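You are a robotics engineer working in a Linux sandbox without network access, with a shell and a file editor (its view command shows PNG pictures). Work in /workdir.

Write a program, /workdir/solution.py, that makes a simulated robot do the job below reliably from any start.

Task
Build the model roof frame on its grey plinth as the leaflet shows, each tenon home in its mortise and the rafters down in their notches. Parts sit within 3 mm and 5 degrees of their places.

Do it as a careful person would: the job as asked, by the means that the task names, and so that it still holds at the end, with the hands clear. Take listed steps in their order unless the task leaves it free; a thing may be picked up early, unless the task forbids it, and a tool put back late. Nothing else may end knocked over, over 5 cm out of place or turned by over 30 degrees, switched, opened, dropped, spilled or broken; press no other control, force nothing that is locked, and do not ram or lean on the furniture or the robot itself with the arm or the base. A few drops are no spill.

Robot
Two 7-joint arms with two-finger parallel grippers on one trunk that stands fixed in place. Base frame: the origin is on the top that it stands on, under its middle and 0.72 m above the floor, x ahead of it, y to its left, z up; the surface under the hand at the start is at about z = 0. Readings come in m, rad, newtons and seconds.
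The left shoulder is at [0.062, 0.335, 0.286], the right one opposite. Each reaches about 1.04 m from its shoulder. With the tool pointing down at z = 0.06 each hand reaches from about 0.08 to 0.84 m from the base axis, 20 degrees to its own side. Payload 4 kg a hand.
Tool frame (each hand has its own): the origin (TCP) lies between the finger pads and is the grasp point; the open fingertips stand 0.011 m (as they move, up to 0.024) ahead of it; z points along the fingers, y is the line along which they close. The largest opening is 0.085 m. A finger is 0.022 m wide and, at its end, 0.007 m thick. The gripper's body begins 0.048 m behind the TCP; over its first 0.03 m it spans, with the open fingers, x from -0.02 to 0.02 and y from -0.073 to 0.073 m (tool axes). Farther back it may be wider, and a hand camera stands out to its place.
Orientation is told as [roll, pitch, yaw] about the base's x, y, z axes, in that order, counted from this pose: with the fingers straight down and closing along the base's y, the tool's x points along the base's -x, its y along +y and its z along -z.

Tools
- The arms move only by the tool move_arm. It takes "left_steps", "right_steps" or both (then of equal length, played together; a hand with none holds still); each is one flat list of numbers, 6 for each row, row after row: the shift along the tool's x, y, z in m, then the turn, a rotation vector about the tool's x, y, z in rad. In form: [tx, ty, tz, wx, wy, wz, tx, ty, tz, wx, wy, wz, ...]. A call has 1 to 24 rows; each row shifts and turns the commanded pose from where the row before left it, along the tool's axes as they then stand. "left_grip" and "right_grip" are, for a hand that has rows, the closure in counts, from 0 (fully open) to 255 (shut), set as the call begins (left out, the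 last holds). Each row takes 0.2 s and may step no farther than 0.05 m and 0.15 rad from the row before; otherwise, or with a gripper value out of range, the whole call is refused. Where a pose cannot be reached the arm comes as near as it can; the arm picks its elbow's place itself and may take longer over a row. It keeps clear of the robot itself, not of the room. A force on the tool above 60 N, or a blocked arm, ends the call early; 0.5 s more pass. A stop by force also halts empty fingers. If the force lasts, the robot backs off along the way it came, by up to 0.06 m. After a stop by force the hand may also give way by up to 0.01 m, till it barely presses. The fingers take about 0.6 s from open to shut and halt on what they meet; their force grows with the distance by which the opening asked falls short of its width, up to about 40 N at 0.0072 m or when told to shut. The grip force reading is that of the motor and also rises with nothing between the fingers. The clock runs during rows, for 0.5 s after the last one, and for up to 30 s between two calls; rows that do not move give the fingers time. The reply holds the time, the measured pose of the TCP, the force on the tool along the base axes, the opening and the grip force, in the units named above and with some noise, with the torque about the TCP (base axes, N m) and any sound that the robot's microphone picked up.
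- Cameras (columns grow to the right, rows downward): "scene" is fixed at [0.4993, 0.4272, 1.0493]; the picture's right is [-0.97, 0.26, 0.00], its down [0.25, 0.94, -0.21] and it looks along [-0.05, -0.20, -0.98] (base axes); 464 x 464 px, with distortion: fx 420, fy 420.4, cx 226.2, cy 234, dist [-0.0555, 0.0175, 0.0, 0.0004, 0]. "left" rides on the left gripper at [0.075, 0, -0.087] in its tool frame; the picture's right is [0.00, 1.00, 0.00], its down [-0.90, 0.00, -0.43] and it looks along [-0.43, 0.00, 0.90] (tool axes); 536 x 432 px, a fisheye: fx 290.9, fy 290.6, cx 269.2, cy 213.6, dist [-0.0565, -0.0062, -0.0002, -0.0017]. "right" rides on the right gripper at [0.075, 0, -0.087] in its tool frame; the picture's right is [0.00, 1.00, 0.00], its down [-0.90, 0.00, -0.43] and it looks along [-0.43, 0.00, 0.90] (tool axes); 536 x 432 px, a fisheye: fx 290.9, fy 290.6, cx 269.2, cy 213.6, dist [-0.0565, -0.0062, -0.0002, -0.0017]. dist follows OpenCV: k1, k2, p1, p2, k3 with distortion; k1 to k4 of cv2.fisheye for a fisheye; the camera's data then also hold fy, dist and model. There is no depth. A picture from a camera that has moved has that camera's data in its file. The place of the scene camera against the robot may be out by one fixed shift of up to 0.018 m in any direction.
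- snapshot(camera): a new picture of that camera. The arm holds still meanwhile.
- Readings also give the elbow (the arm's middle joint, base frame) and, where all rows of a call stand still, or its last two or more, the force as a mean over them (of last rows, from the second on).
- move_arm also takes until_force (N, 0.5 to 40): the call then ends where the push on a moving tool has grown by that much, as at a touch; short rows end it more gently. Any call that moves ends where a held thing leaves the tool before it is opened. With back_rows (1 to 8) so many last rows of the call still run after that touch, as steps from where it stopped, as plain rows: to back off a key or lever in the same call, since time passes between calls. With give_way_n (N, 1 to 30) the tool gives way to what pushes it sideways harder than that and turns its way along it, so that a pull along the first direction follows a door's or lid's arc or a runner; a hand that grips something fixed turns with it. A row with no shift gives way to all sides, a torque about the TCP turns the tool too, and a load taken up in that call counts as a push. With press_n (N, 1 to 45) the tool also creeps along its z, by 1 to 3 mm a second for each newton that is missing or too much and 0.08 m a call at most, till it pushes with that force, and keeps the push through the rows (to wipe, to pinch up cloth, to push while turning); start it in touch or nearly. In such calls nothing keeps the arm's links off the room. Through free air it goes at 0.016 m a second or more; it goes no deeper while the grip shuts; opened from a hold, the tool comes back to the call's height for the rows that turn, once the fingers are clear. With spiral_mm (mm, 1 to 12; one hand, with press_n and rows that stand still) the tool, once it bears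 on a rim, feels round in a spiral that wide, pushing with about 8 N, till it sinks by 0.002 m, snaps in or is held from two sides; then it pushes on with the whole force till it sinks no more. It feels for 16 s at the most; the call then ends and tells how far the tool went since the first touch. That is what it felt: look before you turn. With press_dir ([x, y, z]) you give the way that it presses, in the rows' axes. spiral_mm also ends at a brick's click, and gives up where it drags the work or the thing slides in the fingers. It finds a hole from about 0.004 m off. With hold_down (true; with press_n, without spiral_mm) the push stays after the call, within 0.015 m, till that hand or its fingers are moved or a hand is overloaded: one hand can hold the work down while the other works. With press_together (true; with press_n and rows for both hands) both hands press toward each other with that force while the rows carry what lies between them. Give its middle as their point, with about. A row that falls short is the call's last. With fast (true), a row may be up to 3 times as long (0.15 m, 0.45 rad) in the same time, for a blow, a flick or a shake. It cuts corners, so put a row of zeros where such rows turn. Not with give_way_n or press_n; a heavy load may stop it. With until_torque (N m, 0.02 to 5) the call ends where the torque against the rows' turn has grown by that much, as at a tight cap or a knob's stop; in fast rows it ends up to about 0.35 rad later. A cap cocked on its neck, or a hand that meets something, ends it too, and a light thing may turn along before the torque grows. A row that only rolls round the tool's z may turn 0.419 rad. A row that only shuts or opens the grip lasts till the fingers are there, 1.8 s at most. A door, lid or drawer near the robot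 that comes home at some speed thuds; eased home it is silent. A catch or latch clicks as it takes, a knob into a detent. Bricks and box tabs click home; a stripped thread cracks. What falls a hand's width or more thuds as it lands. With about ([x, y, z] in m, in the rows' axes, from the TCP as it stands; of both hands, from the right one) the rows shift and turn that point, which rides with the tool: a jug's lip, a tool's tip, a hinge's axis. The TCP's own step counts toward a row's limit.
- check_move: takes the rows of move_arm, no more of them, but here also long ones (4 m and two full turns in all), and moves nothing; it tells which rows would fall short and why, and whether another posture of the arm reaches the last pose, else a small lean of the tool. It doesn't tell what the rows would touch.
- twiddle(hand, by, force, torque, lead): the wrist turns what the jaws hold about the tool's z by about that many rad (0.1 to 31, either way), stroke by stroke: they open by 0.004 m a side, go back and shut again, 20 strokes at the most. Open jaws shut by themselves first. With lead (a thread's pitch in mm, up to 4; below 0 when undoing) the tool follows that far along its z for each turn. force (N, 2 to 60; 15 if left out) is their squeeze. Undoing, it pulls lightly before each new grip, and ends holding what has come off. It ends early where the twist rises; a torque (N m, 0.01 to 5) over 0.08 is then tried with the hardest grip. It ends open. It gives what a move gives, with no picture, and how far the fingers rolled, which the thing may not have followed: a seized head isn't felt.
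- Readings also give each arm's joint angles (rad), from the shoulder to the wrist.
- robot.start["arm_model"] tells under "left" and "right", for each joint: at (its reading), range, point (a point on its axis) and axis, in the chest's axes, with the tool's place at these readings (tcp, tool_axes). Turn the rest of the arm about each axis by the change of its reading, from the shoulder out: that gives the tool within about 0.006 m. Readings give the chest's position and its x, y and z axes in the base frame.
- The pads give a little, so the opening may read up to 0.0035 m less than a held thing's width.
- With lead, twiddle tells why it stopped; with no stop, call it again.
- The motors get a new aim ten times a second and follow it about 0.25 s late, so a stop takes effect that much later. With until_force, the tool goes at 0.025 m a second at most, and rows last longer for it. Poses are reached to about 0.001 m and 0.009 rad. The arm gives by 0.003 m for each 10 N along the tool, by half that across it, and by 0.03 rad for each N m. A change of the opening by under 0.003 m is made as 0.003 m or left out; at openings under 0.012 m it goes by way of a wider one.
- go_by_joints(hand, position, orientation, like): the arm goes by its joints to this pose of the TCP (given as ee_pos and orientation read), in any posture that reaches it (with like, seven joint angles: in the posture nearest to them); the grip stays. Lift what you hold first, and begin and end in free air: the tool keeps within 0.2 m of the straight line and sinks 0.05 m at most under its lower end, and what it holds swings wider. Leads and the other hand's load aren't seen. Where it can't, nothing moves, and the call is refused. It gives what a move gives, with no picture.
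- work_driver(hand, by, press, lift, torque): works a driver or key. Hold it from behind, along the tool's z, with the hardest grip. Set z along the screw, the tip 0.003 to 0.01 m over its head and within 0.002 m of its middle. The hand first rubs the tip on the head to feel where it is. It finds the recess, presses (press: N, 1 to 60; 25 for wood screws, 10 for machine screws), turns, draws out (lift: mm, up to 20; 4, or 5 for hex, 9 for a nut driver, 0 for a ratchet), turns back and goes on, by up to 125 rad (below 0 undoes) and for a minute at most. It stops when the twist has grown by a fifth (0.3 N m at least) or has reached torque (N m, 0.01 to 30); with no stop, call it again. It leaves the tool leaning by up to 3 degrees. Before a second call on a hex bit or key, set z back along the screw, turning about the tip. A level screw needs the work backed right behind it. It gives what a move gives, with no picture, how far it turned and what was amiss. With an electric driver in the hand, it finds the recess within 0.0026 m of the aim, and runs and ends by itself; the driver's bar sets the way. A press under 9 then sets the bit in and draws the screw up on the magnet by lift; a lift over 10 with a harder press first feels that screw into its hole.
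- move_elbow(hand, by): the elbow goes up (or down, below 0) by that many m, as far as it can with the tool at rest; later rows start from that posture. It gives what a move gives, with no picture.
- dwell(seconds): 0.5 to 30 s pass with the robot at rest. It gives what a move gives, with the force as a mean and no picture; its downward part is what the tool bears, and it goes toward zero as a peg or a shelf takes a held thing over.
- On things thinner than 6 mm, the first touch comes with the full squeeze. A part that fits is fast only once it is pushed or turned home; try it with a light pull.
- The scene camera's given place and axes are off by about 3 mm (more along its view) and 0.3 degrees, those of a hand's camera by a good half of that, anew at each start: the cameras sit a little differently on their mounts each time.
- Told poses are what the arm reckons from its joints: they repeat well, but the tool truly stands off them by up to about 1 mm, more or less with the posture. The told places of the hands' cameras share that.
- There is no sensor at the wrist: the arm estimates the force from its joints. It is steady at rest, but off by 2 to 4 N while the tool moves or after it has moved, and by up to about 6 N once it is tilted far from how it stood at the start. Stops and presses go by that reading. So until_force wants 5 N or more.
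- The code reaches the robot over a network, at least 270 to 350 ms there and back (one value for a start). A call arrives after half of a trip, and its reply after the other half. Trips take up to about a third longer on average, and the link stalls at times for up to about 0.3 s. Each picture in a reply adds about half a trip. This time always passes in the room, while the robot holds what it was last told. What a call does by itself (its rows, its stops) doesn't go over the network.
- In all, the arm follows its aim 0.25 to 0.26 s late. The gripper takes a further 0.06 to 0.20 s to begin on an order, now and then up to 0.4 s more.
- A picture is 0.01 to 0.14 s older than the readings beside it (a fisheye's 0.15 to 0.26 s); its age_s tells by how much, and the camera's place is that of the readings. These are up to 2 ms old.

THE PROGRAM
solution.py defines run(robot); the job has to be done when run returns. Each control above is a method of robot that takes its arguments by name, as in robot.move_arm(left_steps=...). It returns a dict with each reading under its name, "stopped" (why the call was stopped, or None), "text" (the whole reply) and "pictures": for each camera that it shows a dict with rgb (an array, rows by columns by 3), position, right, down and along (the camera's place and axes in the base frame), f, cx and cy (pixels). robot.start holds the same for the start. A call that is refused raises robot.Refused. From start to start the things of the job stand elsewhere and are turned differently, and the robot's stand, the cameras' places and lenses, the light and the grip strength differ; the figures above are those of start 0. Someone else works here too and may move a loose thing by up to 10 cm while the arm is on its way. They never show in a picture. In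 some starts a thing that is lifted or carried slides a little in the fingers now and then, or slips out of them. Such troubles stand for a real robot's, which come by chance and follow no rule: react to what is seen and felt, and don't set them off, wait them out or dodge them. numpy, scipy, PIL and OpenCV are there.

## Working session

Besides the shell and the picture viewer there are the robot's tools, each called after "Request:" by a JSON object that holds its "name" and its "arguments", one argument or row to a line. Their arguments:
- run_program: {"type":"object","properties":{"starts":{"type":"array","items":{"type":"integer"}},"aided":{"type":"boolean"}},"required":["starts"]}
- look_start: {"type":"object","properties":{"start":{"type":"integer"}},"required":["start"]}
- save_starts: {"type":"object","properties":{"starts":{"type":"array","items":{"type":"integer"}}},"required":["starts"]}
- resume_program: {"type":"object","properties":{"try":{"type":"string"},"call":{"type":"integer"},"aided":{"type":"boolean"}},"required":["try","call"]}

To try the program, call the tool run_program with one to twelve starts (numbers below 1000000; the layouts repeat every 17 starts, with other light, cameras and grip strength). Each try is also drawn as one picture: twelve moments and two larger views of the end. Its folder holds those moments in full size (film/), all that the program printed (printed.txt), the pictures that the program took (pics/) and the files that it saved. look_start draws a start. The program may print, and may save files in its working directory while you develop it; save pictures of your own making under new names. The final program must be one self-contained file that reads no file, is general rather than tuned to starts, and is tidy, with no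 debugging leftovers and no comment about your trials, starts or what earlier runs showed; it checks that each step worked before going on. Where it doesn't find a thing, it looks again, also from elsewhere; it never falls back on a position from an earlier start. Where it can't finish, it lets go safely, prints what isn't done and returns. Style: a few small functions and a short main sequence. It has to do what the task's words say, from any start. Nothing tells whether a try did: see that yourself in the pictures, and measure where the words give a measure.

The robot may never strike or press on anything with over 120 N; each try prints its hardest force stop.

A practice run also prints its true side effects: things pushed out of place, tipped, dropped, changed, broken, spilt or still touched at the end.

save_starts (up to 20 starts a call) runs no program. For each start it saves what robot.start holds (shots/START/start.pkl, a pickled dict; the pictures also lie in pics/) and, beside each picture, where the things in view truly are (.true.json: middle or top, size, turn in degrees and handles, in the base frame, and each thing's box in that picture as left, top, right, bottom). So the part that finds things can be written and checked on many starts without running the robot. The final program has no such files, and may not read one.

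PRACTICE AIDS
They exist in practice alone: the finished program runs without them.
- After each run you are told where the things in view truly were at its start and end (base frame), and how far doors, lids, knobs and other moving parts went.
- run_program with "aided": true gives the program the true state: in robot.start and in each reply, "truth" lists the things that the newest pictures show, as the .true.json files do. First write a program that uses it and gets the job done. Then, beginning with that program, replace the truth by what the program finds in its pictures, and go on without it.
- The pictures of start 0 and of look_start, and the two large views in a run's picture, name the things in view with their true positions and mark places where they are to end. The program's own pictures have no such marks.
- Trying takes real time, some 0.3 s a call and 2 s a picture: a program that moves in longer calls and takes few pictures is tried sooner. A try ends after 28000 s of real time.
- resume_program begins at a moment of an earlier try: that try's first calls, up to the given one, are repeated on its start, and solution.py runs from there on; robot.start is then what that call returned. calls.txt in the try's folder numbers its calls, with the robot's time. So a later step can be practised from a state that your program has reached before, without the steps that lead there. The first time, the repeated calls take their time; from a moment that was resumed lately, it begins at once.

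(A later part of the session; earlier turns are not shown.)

View /workdir/runs/047_start145/film.png

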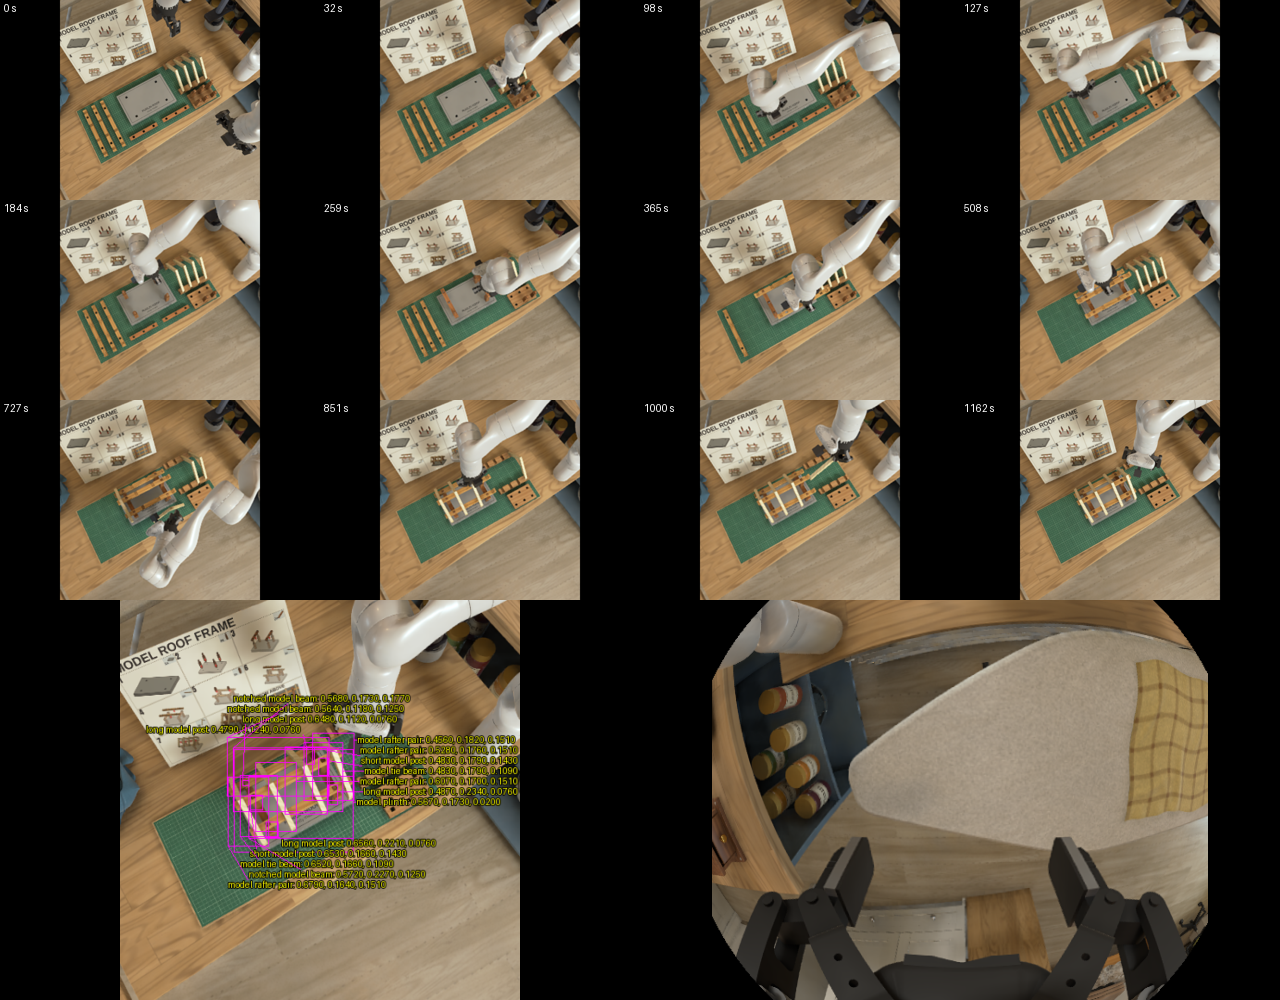

